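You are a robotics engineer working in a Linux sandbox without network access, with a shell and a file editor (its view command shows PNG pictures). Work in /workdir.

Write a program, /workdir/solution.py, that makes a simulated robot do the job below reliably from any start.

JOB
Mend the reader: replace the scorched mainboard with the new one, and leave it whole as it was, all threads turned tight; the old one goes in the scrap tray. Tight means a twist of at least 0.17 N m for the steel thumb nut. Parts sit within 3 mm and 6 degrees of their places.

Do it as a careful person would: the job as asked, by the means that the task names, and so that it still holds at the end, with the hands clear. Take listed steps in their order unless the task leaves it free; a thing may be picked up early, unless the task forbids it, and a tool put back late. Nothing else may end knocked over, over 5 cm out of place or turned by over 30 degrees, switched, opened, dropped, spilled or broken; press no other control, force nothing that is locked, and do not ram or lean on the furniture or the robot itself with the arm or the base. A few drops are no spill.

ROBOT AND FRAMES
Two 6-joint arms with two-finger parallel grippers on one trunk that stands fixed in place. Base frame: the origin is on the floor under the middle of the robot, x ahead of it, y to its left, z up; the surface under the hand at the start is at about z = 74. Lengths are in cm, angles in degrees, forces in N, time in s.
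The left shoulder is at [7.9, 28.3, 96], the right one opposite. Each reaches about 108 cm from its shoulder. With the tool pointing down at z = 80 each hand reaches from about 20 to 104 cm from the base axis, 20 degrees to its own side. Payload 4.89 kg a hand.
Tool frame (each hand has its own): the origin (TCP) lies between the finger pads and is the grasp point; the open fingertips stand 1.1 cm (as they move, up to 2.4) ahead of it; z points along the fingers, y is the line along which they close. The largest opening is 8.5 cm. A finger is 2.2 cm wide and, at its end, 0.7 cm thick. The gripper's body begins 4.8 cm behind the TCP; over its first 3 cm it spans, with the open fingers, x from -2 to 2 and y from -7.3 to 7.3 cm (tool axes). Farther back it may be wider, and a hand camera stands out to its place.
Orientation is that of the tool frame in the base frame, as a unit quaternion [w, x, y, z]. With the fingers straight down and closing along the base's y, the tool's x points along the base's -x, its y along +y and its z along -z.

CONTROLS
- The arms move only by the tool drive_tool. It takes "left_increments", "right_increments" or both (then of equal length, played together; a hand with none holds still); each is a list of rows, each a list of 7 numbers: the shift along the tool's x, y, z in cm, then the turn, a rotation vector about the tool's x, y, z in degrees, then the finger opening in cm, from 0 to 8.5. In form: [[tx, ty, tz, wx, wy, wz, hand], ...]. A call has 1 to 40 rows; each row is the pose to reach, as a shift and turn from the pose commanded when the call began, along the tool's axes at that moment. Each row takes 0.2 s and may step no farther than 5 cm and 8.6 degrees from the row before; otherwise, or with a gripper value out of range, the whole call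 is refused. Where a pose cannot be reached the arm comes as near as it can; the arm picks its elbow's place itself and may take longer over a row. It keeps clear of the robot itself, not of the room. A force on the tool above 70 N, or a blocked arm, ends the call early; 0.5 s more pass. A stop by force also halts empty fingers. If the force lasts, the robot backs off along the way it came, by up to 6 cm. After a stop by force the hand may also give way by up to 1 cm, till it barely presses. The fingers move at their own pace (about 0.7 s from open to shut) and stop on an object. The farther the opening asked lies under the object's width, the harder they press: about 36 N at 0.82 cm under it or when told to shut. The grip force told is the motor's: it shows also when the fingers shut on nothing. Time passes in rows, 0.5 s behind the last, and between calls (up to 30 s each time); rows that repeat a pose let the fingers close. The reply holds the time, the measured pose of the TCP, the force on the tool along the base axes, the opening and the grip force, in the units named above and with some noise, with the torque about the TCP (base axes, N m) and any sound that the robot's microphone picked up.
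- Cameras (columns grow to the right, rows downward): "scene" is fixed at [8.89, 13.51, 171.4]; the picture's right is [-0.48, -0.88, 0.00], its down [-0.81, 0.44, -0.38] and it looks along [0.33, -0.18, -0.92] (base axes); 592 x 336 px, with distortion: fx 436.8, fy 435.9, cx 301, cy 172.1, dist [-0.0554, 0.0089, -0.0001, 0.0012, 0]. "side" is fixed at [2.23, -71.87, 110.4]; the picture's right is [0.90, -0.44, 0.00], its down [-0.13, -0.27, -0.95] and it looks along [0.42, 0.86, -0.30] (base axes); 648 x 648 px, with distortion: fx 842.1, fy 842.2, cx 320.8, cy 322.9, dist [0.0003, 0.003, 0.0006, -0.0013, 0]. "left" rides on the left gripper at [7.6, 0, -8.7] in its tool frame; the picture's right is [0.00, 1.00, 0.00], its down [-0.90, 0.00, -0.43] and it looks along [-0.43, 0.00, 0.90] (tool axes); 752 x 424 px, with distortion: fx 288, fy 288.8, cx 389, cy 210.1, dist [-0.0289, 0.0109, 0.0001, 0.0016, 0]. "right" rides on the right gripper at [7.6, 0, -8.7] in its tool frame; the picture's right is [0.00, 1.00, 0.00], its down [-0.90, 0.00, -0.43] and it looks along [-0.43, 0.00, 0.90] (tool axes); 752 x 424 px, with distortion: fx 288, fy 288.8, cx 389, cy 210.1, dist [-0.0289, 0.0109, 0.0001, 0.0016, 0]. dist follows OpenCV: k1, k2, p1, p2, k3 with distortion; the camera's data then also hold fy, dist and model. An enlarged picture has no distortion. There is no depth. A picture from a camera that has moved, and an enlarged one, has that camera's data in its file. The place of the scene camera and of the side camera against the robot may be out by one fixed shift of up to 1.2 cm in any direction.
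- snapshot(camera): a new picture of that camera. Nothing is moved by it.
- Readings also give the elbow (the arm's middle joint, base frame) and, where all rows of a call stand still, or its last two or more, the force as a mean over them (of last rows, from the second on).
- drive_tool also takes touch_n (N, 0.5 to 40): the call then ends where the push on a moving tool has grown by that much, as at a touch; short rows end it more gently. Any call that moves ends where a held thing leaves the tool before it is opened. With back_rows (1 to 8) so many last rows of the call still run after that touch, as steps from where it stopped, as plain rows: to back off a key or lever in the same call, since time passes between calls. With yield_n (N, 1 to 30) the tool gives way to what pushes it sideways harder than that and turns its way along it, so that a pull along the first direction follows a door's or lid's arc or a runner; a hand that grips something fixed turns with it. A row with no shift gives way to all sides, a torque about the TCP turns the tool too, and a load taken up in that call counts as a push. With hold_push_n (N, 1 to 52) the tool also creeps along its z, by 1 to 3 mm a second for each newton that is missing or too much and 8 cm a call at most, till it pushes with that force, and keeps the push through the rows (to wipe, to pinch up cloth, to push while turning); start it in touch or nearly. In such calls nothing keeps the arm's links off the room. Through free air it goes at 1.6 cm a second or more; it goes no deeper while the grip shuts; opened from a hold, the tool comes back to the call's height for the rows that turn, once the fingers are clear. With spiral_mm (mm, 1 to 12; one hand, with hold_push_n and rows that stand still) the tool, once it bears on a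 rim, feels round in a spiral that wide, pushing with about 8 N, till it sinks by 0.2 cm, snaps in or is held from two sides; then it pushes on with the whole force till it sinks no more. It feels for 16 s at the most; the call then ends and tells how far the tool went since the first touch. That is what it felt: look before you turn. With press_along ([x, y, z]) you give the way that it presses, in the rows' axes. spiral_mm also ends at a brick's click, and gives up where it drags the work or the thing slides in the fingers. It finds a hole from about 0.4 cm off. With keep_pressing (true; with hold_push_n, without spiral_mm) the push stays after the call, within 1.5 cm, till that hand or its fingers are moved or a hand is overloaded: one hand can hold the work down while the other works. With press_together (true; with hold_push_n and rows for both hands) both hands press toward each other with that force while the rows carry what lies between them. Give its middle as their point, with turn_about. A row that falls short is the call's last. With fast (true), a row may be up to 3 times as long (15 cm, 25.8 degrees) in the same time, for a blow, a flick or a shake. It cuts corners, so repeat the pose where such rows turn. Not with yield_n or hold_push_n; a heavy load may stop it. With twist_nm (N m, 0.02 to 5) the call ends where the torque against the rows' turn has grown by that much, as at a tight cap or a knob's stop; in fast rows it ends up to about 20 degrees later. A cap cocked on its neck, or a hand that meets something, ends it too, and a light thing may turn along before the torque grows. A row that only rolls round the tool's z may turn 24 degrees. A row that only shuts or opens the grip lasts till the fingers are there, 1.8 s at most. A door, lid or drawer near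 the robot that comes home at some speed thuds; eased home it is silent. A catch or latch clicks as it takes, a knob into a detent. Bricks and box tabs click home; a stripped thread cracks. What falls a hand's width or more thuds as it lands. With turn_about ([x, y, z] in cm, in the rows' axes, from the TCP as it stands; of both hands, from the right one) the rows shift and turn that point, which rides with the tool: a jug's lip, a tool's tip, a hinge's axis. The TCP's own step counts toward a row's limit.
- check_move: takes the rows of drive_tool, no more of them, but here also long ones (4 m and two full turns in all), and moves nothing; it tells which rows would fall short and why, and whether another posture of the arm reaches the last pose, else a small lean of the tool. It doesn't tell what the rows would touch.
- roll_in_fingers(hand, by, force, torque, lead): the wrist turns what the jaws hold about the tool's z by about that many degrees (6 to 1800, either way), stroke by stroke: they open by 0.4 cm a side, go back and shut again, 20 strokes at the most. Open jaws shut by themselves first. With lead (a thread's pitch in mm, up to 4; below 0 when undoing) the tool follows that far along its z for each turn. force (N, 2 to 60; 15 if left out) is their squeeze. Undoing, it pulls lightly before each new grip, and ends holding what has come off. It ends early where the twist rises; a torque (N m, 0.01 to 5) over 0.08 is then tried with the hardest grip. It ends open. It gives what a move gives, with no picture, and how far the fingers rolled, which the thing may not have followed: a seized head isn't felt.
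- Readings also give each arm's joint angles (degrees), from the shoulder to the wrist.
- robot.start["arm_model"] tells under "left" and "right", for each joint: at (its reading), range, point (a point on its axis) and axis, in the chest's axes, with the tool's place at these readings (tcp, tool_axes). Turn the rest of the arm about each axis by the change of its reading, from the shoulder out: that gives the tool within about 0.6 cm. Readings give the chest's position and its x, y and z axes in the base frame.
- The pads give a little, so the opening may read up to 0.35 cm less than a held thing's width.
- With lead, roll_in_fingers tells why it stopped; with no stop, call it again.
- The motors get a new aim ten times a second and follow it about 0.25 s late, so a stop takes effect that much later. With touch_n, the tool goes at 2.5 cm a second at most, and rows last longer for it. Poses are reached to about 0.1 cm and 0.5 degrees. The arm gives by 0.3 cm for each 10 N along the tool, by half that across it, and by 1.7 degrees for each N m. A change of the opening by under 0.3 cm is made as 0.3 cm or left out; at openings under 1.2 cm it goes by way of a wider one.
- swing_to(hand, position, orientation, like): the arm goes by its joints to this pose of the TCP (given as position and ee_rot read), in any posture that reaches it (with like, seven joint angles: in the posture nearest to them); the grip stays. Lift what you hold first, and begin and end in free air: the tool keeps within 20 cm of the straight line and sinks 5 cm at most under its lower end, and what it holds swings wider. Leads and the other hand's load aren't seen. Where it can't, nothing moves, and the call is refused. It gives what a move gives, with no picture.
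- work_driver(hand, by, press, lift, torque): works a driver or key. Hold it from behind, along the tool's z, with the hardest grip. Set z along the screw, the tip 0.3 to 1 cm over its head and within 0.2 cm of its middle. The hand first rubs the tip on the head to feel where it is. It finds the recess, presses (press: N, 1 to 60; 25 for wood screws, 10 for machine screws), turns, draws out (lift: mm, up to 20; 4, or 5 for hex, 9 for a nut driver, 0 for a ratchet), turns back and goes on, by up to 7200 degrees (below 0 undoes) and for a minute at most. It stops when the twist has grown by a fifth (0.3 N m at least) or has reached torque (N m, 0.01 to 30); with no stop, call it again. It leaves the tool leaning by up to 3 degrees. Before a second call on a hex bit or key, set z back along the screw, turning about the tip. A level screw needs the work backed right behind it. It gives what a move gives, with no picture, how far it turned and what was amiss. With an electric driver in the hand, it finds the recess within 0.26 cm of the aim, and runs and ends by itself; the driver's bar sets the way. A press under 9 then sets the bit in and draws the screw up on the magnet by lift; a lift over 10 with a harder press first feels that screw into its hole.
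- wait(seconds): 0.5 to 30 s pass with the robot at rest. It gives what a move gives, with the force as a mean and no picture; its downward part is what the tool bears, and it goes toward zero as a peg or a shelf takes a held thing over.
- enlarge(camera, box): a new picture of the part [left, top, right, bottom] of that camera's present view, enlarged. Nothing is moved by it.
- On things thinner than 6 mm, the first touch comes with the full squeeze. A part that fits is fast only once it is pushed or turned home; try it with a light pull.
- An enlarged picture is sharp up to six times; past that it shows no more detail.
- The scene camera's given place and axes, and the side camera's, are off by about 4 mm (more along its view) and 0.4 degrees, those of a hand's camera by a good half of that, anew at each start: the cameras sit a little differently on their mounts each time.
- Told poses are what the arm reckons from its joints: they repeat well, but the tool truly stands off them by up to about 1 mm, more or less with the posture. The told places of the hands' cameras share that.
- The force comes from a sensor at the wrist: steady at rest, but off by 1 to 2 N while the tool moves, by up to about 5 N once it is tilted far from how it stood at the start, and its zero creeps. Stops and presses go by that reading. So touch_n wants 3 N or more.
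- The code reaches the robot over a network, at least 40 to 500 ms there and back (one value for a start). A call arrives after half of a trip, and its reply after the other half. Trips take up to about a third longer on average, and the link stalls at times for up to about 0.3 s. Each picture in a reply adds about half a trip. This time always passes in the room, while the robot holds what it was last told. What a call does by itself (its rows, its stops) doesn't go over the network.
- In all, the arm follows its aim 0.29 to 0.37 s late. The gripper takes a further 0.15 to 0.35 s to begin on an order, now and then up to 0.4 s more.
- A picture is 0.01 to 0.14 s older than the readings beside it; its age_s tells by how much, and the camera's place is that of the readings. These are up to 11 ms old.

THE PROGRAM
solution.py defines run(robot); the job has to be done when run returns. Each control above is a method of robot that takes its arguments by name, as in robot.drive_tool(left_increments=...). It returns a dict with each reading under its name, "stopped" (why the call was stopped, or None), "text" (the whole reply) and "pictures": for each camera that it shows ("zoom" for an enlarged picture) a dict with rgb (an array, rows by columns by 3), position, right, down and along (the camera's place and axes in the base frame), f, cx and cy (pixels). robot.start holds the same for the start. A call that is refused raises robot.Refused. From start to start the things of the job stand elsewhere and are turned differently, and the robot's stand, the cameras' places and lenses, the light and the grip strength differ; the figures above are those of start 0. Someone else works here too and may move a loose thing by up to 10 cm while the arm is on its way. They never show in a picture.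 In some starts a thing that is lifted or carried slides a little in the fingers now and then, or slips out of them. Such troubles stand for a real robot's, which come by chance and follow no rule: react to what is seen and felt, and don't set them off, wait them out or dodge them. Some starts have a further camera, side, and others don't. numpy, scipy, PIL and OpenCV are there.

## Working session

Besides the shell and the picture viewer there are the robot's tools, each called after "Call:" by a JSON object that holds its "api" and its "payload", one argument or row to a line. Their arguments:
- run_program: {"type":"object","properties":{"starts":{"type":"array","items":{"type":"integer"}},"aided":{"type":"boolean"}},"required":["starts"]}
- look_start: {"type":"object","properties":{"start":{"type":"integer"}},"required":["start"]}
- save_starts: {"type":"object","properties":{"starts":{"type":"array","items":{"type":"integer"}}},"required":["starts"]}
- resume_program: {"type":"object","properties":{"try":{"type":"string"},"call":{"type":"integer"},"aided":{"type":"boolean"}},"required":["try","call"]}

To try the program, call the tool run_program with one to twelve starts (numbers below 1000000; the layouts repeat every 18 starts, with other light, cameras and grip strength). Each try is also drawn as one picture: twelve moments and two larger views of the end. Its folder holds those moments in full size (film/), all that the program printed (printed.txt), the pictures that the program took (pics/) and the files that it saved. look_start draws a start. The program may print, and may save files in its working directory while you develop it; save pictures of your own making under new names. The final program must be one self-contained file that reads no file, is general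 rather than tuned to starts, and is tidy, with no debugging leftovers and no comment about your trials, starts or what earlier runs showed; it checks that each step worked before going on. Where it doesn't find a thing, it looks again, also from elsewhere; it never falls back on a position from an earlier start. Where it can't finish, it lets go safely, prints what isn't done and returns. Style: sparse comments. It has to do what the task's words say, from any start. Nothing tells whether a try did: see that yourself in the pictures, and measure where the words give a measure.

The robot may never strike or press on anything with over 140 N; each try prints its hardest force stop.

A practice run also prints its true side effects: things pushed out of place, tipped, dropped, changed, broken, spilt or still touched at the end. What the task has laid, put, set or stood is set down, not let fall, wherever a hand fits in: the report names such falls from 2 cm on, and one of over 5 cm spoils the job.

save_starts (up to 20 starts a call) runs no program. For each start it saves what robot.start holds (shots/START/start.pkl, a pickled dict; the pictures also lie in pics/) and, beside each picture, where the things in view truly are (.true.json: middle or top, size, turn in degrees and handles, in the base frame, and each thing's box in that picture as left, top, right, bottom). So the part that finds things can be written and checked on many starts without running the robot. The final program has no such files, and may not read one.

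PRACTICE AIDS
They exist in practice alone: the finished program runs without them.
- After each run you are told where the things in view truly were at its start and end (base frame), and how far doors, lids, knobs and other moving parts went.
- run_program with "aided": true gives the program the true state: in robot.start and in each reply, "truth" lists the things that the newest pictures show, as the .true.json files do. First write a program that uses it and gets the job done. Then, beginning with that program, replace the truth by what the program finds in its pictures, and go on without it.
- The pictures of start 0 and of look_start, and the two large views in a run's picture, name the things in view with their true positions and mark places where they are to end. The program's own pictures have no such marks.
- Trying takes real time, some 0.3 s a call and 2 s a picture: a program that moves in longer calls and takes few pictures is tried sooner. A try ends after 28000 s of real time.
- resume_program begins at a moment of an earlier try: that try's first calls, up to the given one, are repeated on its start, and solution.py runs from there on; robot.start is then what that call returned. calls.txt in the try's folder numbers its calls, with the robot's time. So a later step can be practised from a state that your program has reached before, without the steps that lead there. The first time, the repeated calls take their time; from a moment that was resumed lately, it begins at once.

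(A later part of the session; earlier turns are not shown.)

```bash
cd /workdir/runs/016_start1; sed -n '/===== 5/,/===== 9/p' log.txt | grep -v "refine\|choose" | cut -c1-175 | sed 's/ T \[[^]]*\]//'
```

```text
[  19  343.9] ===== 5 put the scorched board in the scrap tray
[  19  343.9] scrap scorched board
[  19  343.9]    -> right 0 [63.54 10.21 77.31] w39 t0 stretch 66.8 room 11.4
[  20  349.9]     l 25  [ 40.02  40.16 102.01] w-21 t0.5 gap 3.76 0.0 F [0.1, -0.2, 0.5]  
[  20  349.9] find right housing 
[  21  354.8]     r 20  [64.03 11.76 84.  ] w38 t0.2 gap 6.84 0.0 F [-0.8, 0.4, -0.3]  
[  21  354.8] measure right housing 
[  22  354.8]    -> housing (63.14 9.75 74.22 y71.0 t0.0) from (63.35 9.64 74.00 y71.2 t0.0)
[  22  354.8] calibrate right housing
[  23  358.6]     r 12  [62.74 10.34 84.25] w89 t0.1 gap 6.84 0.1 F [-0.2, 1.2, -0.1]  
[  25  364.0]     r 20  [61.34 13.27 84.21] w-3 t0.2 gap 6.84 0.0 F [-0.1, 0.4, -0.6]  
[  27  366.5]     r 6  [65.6   6.6  91.22] w3 t0.2 gap 6.84 0.1 F [-0.2, 1.5, -0.4]  
[  29  371.8]     r 20  [63.58  9.2  84.29] w-90 t0.5 gap 6.84 0.1 F [-0.6, 0.8, -0.5]  
[  30  371.8]    -> mount [-0.11  -0.127  0.201 -0.109 -0.084 -0.161] (63.31 9.71 74.00 y71.1 t0.0)
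[  30  371.8] orient_boards right
[  31  371.8] measure right scorched board 
[  32  371.8]    -> scorched board (63.33 9.69 75.60 y-108.8 t0.0) from (63.31 9.71 75.60 y-108.9 t0.0)
[  32  371.8] pick right scorched board 
[  32  371.8] reach_round right scorched board 
[  32  371.8]    -> right 7 [63.14  9.13 77.31] w39 t0 stretch 65.7 room 11.8
[  33  379.7]     r 27  [63.13  9.08 82.7 ] w39 t0.4 gap 6.84 0.1 F [-0.3, 0.8, 0.2]  
[  34  382.3]     r 8 {'touch_n': 5} [63.05  9.16 79.8 ] w39 t0.3 gap 6.84 0.0 F [0.1, 0.2, 0.6]  
[  34  382.3] measure right scorched board 
[  35  382.3]    -> scorched board (63.31 9.76 75.60 y-108.9 t0.0) from (63.33 9.69 75.60 y-108.8 t0.0)
[  36  384.1]     r 2  [63.18  9.14 79.8 ] w40 t0.1 gap 6.84 0.1 F [-0.1, 0.4, 0.4]  
[  37  385.5]     r 2  [63.13  9.22 79.93] w39 t0.4 gap 6.84 0.0 F [-0.2, 1.1, -0.7]  
[  38  388.9]     r 12 {'touch_n': 5} [63.14  9.23 77.28] w39 t0.2 gap 6.84 0.1 F [-0.2, 1.1, -0.4]  
[  39  390.6]     r 1  [63.14  9.23 77.29] w39 t0.2 gap 5.59 24.5 F [-0.3, 1.1, -0.1]  
[  40  394.6]     r 15 {'touch_n': 7} [63.12  9.21 82.71] w39 t0.2 gap 5.59 24.1 F [-0.5, 0.6, -1.2]  
[  40  394.6] find right scrap tray 
[  41  399.2]     r 18  [ 54.34 -18.59  82.72] w-11 t0.6 gap 5.59 24.7 F [-0.3, 1.1, -0.1]  
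[  41  399.2] measure right scrap tray 
[  42  399.2]    -> scrap tray (50.90 -20.24 74.00 y89.9 t0.0) from (50.55 -18.60 74.00 y90.0 t0.0)
[  42  399.2] gauge right
[  43  399.2]    -> hold change [ 0.06 -0.02  0.11] [ 0. -0. -0.]
[  43  399.2] set_down right 
[  44  402.4]     r 6  [ 50.35 -20.27  82.7 ] w-10 t0.3 gap 5.59 24.2 F [0.0, 0.9, -0.4]  
[  45  406.8]     r 17 {'touch_n': 5} [ 50.44 -20.24  77.22] w-11 t0.3 gap 5.59 24.6 F [-0.2, 0.7, 0.3]  
[  46  409.7]     r 15 {'touch_n': 4} [ 50.46 -20.25  76.42] w-11 t0.2 gap 5.59 23.8 F [-0.5, 0.8, 0.8] stopped in row 11 (right hand): the force on the
[  47  411.3]     r 1  [ 50.46 -20.25  76.42] w-11 t0.2 gap 6.79 0.0 F [-0.4, 0.9, 0.2]  
[  48  413.2]     r 5  [ 50.41 -20.29  82.72] w-11 t0.3 gap 6.79 0.0 F [-0.1, 0.8, -0.5]  
[  48  413.2]    -> right 7 [ 50.3  -20.24  76.49] w-11 t0 stretch 37.8 room 10.3
[  48  413.2] find right scorched board 
[  49  415.4]     r 6  [ 55.21 -20.23  82.76] w-9 t0.5 gap 6.79 0.0 F [-1.0, 0.2, 0.1]  
[  49  415.4] measure right scorched board 
[  50  415.4]    -> scorched board (50.97 -20.24 74.40 y179.3 t0.0) from (50.90 -20.24 74.40 y179.9 t0.0)
[  51  417.1] ===== 6 fit the new board
[  51  417.1] fit new board
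[  51  417.1]    -> right 0 [ 74.16 -18.3   77.11] w-92 t0 stretch 61.1 room 3.1
[  51  417.1] find right new board 
[  52  421.9]     r 19  [ 74.51 -21.93  83.86] w-89 t0.3 gap 6.79 0.0 F [-0.5, 0.4, -0.3]  
[  52  421.9] measure right new board 
[  53  421.9]    -> new board (74.32 -18.94 75.40 y-82.3 t0.0) from (74.10 -17.70 75.40 y-84.0 t0.0)
[  53  421.9] pick right new board 
[  53  421.9] reach_round right new board 
[  53  421.9]    -> right 0 [ 74.4  -19.54  77.11] w-90 t0 stretch 61.0 room 3.5
[  54  424.3]     r 3  [ 74.46 -19.55  82.73] w-90 t0.4 gap 6.79 0.1 F [-0.4, 0.1, -0.2]  
[  55  426.8]     r 8 {'touch_n': 5} [ 74.41 -19.51  79.66] w-90 t0.3 gap 6.79 0.1 F [-0.5, 0.8, 0.2]  
[  55  426.8] measure right new board 
[  56  426.8]    -> new board (74.33 -18.95 75.40 y-82.3 t0.0) from (74.32 -18.94 75.40 y-82.3 t0.0)
[  57  428.7]     r 2  [ 74.41 -19.51  79.67] w-90 t0.4 gap 6.79 0.1 F [0.1, 0.6, 0.2]  
[  58  430.0]     r 2  [ 74.41 -19.62  79.61] w-89 t0.3 gap 6.79 0.0 F [-0.4, 0.3, 0.2]  
[  59  433.4]     r 12 {'touch_n': 5} [ 74.4  -19.57  77.09] w-90 t0.2 gap 6.79 0.1 F [-0.5, 0.6, 0.0]  
[  60  435.1]     r 1  [ 74.37 -19.52  77.11] w-90 t0.6 gap 5.59 22.6 F [-0.5, 0.8, 0.0]  
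[  61  439.3]     r 16 {'touch_n': 7} [ 74.38 -19.61  82.76] w-90 t0.6 gap 5.59 22.7 F [-0.5, 0.7, -0.6]  
[  61  439.3] find right housing 
[  62  443.1]     r 14  [62.82  7.96 82.88] w-140 t0.5 gap 5.59 22.8 F [-0.2, 0.1, 0.0]  
[  62  443.1] measure right housing 
[  63  443.1]    -> housing (63.32 9.72 74.00 y71.2 t0.0) from (63.31 9.71 74.00 y71.1 t0.0)
[  63  443.1] gauge right
[  64  443.1]    -> hold change [-0.14  0.    0.17] [-0.   0.   0.3]
[  64  443.1] insert right 
[  64  443.1]    -> tool [63.05  9.05 77.14]
[  65  445.6]     r 3  [63.08  9.06 82.74] w-141 t0.6 gap 5.59 22.5 F [-0.8, 0.5, -0.5]  
[  66  454.6]     r 40 {'touch_n': 5} [63.06  9.05 77.32] w-141 t0.5 gap 5.59 22.2 F [0.5, 1.2, 0.8] stopped in row 40 (right hand): the force on the to
[  66  454.6] wiggle right 
[  68  461.7]     r 1  [63.06  9.06 77.32] w-141 t0.4 gap 5.59 22.3 F [-0.2, 0.5, 1.4]  
[  68  461.7]     r 24 {'hold_push_n': 8} [63.06  9.06 77.32] w-141 t0.4 gap 5.59 22.3 F [-0.2, 0.5, 1.4]  
[  68  461.7] wiggle right 
[  70  468.6]     r 1  [63.04  9.02 77.29] w-141 t0.3 gap 5.59 22.3 F [0.0, 0.8, 2.9]  
[  70  468.6]     r 24 {'hold_push_n': 8} [63.04  9.02 77.29] w-141 t0.3 gap 5.59 22.3 F [0.0, 0.8, 2.9]  
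[  70  468.6] wiggle right 
[  72  475.5]     r 1  [63.01  9.07 77.25] w-141 t0.4 gap 5.59 22.4 F [-0.6, -0.2, 1.4]  
[  72  475.5]     r 24 {'hold_push_n': 8} [63.01  9.07 77.25] w-141 t0.4 gap 5.59 22.4 F [-0.6, -0.2, 1.4]  
[  73  477.0]     r 1  [63.02  9.07 77.25] w-141 t0.4 gap 6.79 0.0 F [-0.6, 0.2, -0.1]  
[  74  479.0]     r 5  [63.03  9.06 82.7 ] w-141 t0.4 gap 6.79 0.1 F [-0.3, 0.3, -0.3]  
[  74  479.0]    -> right 0 [63.13  9.15 77.31] w-141 t0 stretch 65.7 room 11.8
[  74  479.0] find right housing 
[  75  480.9]     r 5  [62.62  7.67 83.99] w-140 t0.4 gap 6.79 0.0 F [-0.3, 1.7, 0.1]  
[  75  480.9] measure right housing 
[  76  480.9]    -> housing (63.12 9.70 74.00 y71.5 t0.0) from (63.32 9.72 74.00 y71.2 t0.0)
[  76  480.9] measure right new board 
[  77  480.9]    -> new board (63.17 9.66 75.60 y-109.0 t0.0) from (63.12 9.70 75.60 y-108.5 t0.0)
[  78  483.1] ===== 7 fit the clamp bar
[  78  483.1] fit clamp bar
[  78  483.1]    -> left 0 [67.   35.   76.55] w66 t0 stretch 50.1 room 6.2
[  79  488.9]     r 24  [ 41.89 -27.   101.93] w-3 t0.3 gap 6.79 0.0 F [-0.4, 0.7, -0.2]  
[  79  488.9] find left clamp bar 
[  80  493.3]     l 17  [67.87 37.64 82.82] w63 t0.3 gap 3.76 0.0 F [-0.6, 0.7, 0.3]  
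[  80  493.3] measure left clamp bar 
[  81  493.3]    -> clamp bar (66.89 34.85 74.00 y72.1 t0.0) from (67.00 35.00 74.00 y72.0 t0.0)
[  81  493.3] pick left clamp bar 
[  81  493.3] reach_round left clamp bar 
[  81  493.3]    -> left 0 [66.89 34.85 76.55] w66 t0 stretch 50.1 room 6.4
[  82  495.5]     l 4  [66.94 34.88 82.7 ] w66 t0.2 gap 3.76 0.0 F [0.0, 0.4, 0.7]  
[  83  498.9]     l 12 {'touch_n': 5} [66.91 34.83 78.06] w67 t0.2 gap 3.76 0.1 F [0.0, 0.4, 0.4]  
[  83  498.9] measure left clamp bar 
[  84  498.9]    -> clamp bar None from (66.89 34.85 74.00 y72.1 t0.0)
[  84  498.9] TROUBLE in reach_round the clamp bar is no longer where it was
[  84  498.9] TROUBLE in pick the clamp bar is no longer where it was
[  84  498.9] withdraw
[  85  501.5]     l 4  [66.9  34.82 82.71] w67 t0.2 gap 3.76 0.1 F [-0.4, 0.3, 0.2]  
[  86  502.6]     r 1  [ 41.9  -26.99 101.93] w-3 t0.3 gap 6.79 0.0 F [-0.3, 0.4, -0.6]  
[  86  502.6]    -> left 0 [66.89 34.85 76.55] w66 t0 stretch 50.1 room 6.4
[  86  502.6] find left clamp bar 
[  87  504.8]     l 6  [67.7  37.49 82.77] w63 t0.3 gap 3.76 0.1 F [0.0, 0.1, 0.2]  
[  87  504.8] measure left clamp bar 
[  88  504.8]    -> clamp bar None from (66.89 34.85 74.00 y72.1 t0.0)
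[  89  504.8]       search 14 74.0 (63.09 41.85 74.00 y78.0 t0.0) 0.32 (62.09 36.85 74.00 y78.0 t0.0) 0.32 (57.49 38.65 74.00 y6.0 t0.0) 0.15
[  89  504.8]       search 14 76.0 (62.29 36.65 76.00 y72.0 t0.0) 0.27 (64.29 42.65 76.00 y72.0 t0.0) 0.27 (79.09 29.05 76.00 y96.0 t0.0) 0.26
[  89  504.8]       search 14 78.0 (74.49 25.45 78.00 y174.0 t0.0) 0.24 (80.29 24.85 78.00 y174.0 t0.0) 0.24 (62.49 33.85 78.00 y78.0 t0.0) 0.21
[  90  504.8]       search 30 74.0 (60.89 55.25 74.00 y42.0 t0.0) 0.59 (80.99 5.75 74.00 y90.0 t0.0) 0.45 (80.69 10.85 74.00 y90.0 t0.0) 0.42
[  90  504.8]       search 30 76.0 (80.39 19.25 76.00 y90.0 t0.0) 0.88 (80.69 12.35 76.00 y90.0 t0.0) 0.87 (80.99 6.95 76.00 y90.0 t0.0) 0.83
[  90  504.8]       search 30 78.0 (79.79 12.65 78.00 y90.0 t0.0) 0.76 (79.49 19.55 78.00 y90.0 t0.0) 0.75 (80.09 7.25 78.00 y90.0 t0.0) 0.74
[  91  510.1]     l 9  [77.49 21.89 84.76] w95 t0.2 gap 3.76 0.0 F [0.0, 0.4, 0.3]  
[  91  510.1] measure left clamp bar 
[  92  510.1]    -> clamp bar None from (80.39 19.25 76.00 y90.0 t0.0)
[  93  512.8]     l 5  [77.69 14.99 84.72] w101 t0.2 gap 3.76 0.0 F [-0.3, 0.9, 0.4]  
[  93  512.8] measure left clamp bar 
[  94  512.8]    -> clamp bar None from (80.69 12.35 76.00 y90.0 t0.0)
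[  95  517.3]     l 14  [57.71 37.59 91.8 ] w62 t0.5 gap 3.76 0.1 F [0.1, 0.5, 0.3]  
[  96  517.3]       search 26 74.0 (63.69 43.95 74.00 y78.0 t0.0) 0.77 (62.49 39.15 74.00 y78.0 t0.0) 0.52 (64.89 48.75 74.00 y78.0 t0.0) 0.39
[  96  517.3]       search 26 76.0 (63.39 43.35 76.00 y72.0 t0.0) 0.69 (79.59 20.55 76.00 y84.0 t0.0) 0.52 (61.89 38.55 76.00 y72.0 t0.0) 0.50
[  96  517.3]       search 26 78.0 (62.49 41.25 78.00 y72.0 t0.0) 0.62 (77.49 20.55 78.00 y54.0 t0.0) 0.46 (80.49 24.45 78.00 y54.0 t0.0) 0.46
[  97  525.1]     l 30  [60.02 40.77 83.26] w-106 t0.5 gap 3.76 0.1 F [-0.5, 0.3, 0.3]  
[  98  527.2]     l 6  [60.12 41.14 82.84] w-116 t0.1 gap 3.76 0.1 F [-0.5, 0.6, 0.8]  
[  98  527.2] measure left clamp bar 
[  99  527.2]    -> clamp bar (64.16 44.19 74.00 y71.9 t0.0) from (63.69 43.95 74.00 y78.0 t0.0)
[  99  527.2] pick left clamp bar 
[  99  527.2] reach_round left clamp bar 
[  99  527.2]    -> left 42 [63.37 41.78 76.63] w-118 t8 stretch 45.0 room 3.5
[ 100  529.6]     l 5  [63.38 41.72 82.84] w-118 t8.4 gap 3.76 0.0 F [-0.3, 0.7, 0.2]  
[ 101  533.0]     l 12 {'touch_n': 5} [63.31 41.77 78.  ] w-118 t8.0 gap 3.76 0.0 F [-0.2, 0.6, 0.4]  
[ 101  533.0] measure left clamp bar 
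[ 102  533.0]    -> clamp bar (64.14 44.19 74.00 y71.8 t0.0) from (64.16 44.19 74.00 y71.9 t0.0)
[ 103  535.8]     l 7 {'touch_n': 5} [63.38 41.83 76.64] w-118 t8.0 gap 3.76 0.0 F [-0.1, 0.3, 0.5]  
[ 104  538.2]     l 1  [63.38 41.83 76.64] w-118 t7.9 gap 2.59 40.9 F [-0.1, 0.6, 0.4]  
[ 105  542.6]     l 17 {'touch_n': 7} [63.36 41.8  82.87] w-118 t8.0 gap 2.59 41.0 F [-0.4, 0.7, -0.5]  
[ 105  542.6] find left housing 
[ 106  547.1]     l 18  [62.16  6.56 83.14] w-85 t7.4 gap 2.59 40.8 F [0.0, 0.8, -0.1]  
[ 106  547.1] measure left housing 
[ 107  547.1]    -> housing (63.16 9.59 74.00 y71.6 t0.0) from (63.12 9.70 74.00 y71.5 t0.0)
[ 107  547.1] gauge left
[ 108  547.1]    -> hold change [ 0.11 -0.    0.02] [-0.   0.   0.2]
[ 108  547.1] insert left 
[ 108  547.1]    -> tool [62.34  7.13 79.32]
[ 109  549.6]     l 3  [62.33  7.19 82.92] w-86 t7.9 gap 2.59 41.6 F [0.0, 0.5, 0.0]  
[ 110  550.9]     l 2  [62.33  7.17 82.9 ] w-85 t8.1 gap 2.59 40.8 F [-0.5, 0.9, 0.1]  
[ 111  555.5]     l 27 {'touch_n': 5} [62.36  7.1  80.64] w-85 t8.0 gap 2.59 41.0 F [-0.3, 0.8, 1.0] stopped in row 19 (left hand): the force on the too
[ 111  555.5] wiggle left 
[ 113  562.5]     l 1  [62.39  7.09 80.64] w-86 t7.9 gap 2.59 41.3 F [-0.5, 1.0, 3.2]  
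[ 113  562.5]     l 24 {'hold_push_n': 8} [62.39  7.09 80.64] w-86 t7.9 gap 2.59 41.3 F [-0.5, 1.0, 3.2]  
[ 113  562.5] wiggle left 
[ 115  569.4]     l 1  [62.39  7.09 79.3 ] w-86 t7.6 gap 2.59 41.0 F [-0.2, 0.7, 1.3]  
[ 115  569.4]     l 24 {'hold_push_n': 8} [62.39  7.09 79.3 ] w-86 t7.6 gap 2.59 41.0 F [-0.2, 0.7, 1.3]  
[ 116  570.9]     l 1  [62.39  7.09 79.3 ] w-86 t7.6 gap 3.76 0.1 F [-0.3, 0.6, 0.3]  
[ 117  572.7]     l 4  [62.34  7.07 82.75] w-86 t7.6 gap 3.76 0.0 F [-0.4, 0.6, -0.1]  
[ 117  572.7] withdraw
[ 118  574.2]     l 3  [62.35  7.08 82.86] w-86 t7.6 gap 3.76 0.0 F [-0.6, 0.4, -0.3]  
[ 119  575.4]     r 1  [ 41.9  -26.99 101.93] w-3 t0.3 gap 6.79 0.1 F [-0.2, 0.5, -0.7]  
[ 119  575.4]    -> left 35 [63.16  9.59 79.25] w-91 t0 stretch 54.8 room 12.6
[ 119  575.4] find left housing 
[ 120  577.2]     l 4  [62.51  7.48 84.02] w-88 t0.3 gap 3.76 0.0 F [-0.3, 0.2, 0.2]  
[ 120  577.2] measure left housing 
[ 121  577.2]    -> housing (63.12 9.49 74.00 y71.5 t0.0) from (63.16 9.59 74.00 y71.6 t0.0)
[ 121  577.2] measure left clamp bar 
[ 122  577.2]    -> clamp bar (63.13 9.46 76.70 y71.4 t0.0) from (63.12 9.49 76.70 y71.5 t0.0)
[ 123  579.4] ===== 8 fit the cover
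[ 123  579.4] fit cover
[ 123  579.4]    -> left 7 [51.   39.   78.44] w-31 t0 stretch 33.7 room 3.8
[ 123  579.4] find left cover 
[ 124  584.3]     l 20  [54.93 37.74 84.01] w-29 t0.1 gap 6.28 0.1 F [-0.2, 0.1, 0.5]  
[ 124  584.3] measure left cover 
[ 125  584.3]    -> cover (50.95 39.03 74.00 y71.8 t0.0) from (51.00 39.00 74.00 y72.2 t0.0)
[ 125  584.3] pick left cover 
[ 125  584.3] reach_round left cover 
[ 125  584.3]    -> left 7 [50.95 39.03 78.45] w-32 t0 stretch 33.7 room 3.8
[ 126  586.6]     l 4  [50.94 39.02 82.72] w-31 t0.1 gap 6.28 0.1 F [-0.2, 0.3, 0.4]  
[ 127  588.7]     l 6 {'touch_n': 5} [50.91 39.   80.81] w-32 t0.1 gap 6.28 0.1 F [-0.4, 0.1, 0.9]  
[ 127  588.7] measure left cover 
[ 128  588.7]    -> cover (50.94 39.03 74.00 y71.9 t0.0) from (50.95 39.03 74.00 y71.8 t0.0)
[ 129  592.3]     l 11 {'touch_n': 5} [50.95 39.09 78.45] w-32 t0.4 gap 6.28 0.2 F [-0.2, 0.7, 0.6]  
[ 130  594.6]     l 1  [50.94 39.08 78.46] w-32 t0.5 gap 4.8 41.5 F [-0.2, 0.0, 1.2]  
[ 131  599.0]     l 17 {'touch_n': 7} [50.91 39.09 84.72] w-32 t0.4 gap 4.8 41.3 F [-0.4, 0.5, -1.0]  
[ 131  599.0] find left housing 
[ 132  603.3]     l 17  [67.27  8.08 84.88] w-1 t0.3 gap 4.8 41.2 F [-0.4, 0.6, -1.0]  
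[ 132  603.3] measure left housing 
[ 133  603.3]    -> housing (63.10 9.51 74.00 y71.6 t0.0) from (63.12 9.49 74.00 y71.5 t0.0)
[ 133  603.3] gauge left
[ 134  603.3]    -> hold change [ 0.07 -0.   -0.02] [-0. -0.  0.]
[ 134  603.3] insert left 
[ 134  603.3]    -> tool [63.08  9.5  80.48]
[ 135  606.0]     l 4  [63.09  9.49 84.78] w-1 t0.3 gap 4.8 41.2 F [0.1, 0.4, -1.0]  
[ 136  613.0]     l 32 {'touch_n': 5} [63.08  9.54 80.93] w-1 t0.4 gap 4.8 41.4 F [-0.2, 0.7, 1.2] stopped in row 31 (left hand): the force on the tool ch
[ 136  613.0] wiggle left 
[ 138  619.9]     l 1  [63.05  9.57 80.43] w-1 t0.3 gap 4.8 41.3 F [1.1, 0.0, -0.2]  
[ 138  619.9]     l 24 {'hold_push_n': 8} [63.05  9.57 80.43] w-1 t0.3 gap 4.8 41.3 F [1.1, 0.0, -0.2]  
[ 139  621.5]     l 1  [63.05  9.58 80.44] w-1 t0.3 gap 6.31 0.1 F [0.1, 0.5, 0.7]  
[ 140  623.1]     l 3  [63.07  9.54 82.73] w-1 t0.3 gap 6.31 0.0 F [0.2, 0.6, 0.2]  
[ 140  623.1]    -> left 7 [63.1   9.51 80.44] w-1 t0 stretch 55.0 room 15.5
[ 140  623.1] find left cover 
[ 141  625.2]     l 6  [67.05  8.16 86.  ] w-1 t0.3 gap 6.31 0.0 F [-0.2, 0.4, 0.0]  
[ 141  625.2] measure left cover 
[ 142  625.2]    -> cover (62.99 9.53 76.00 y71.6 t0.0) from (63.10 9.51 76.00 y71.6 t0.0)
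[ 143  626.9] ===== 9 screw the first thumb nut tight
```

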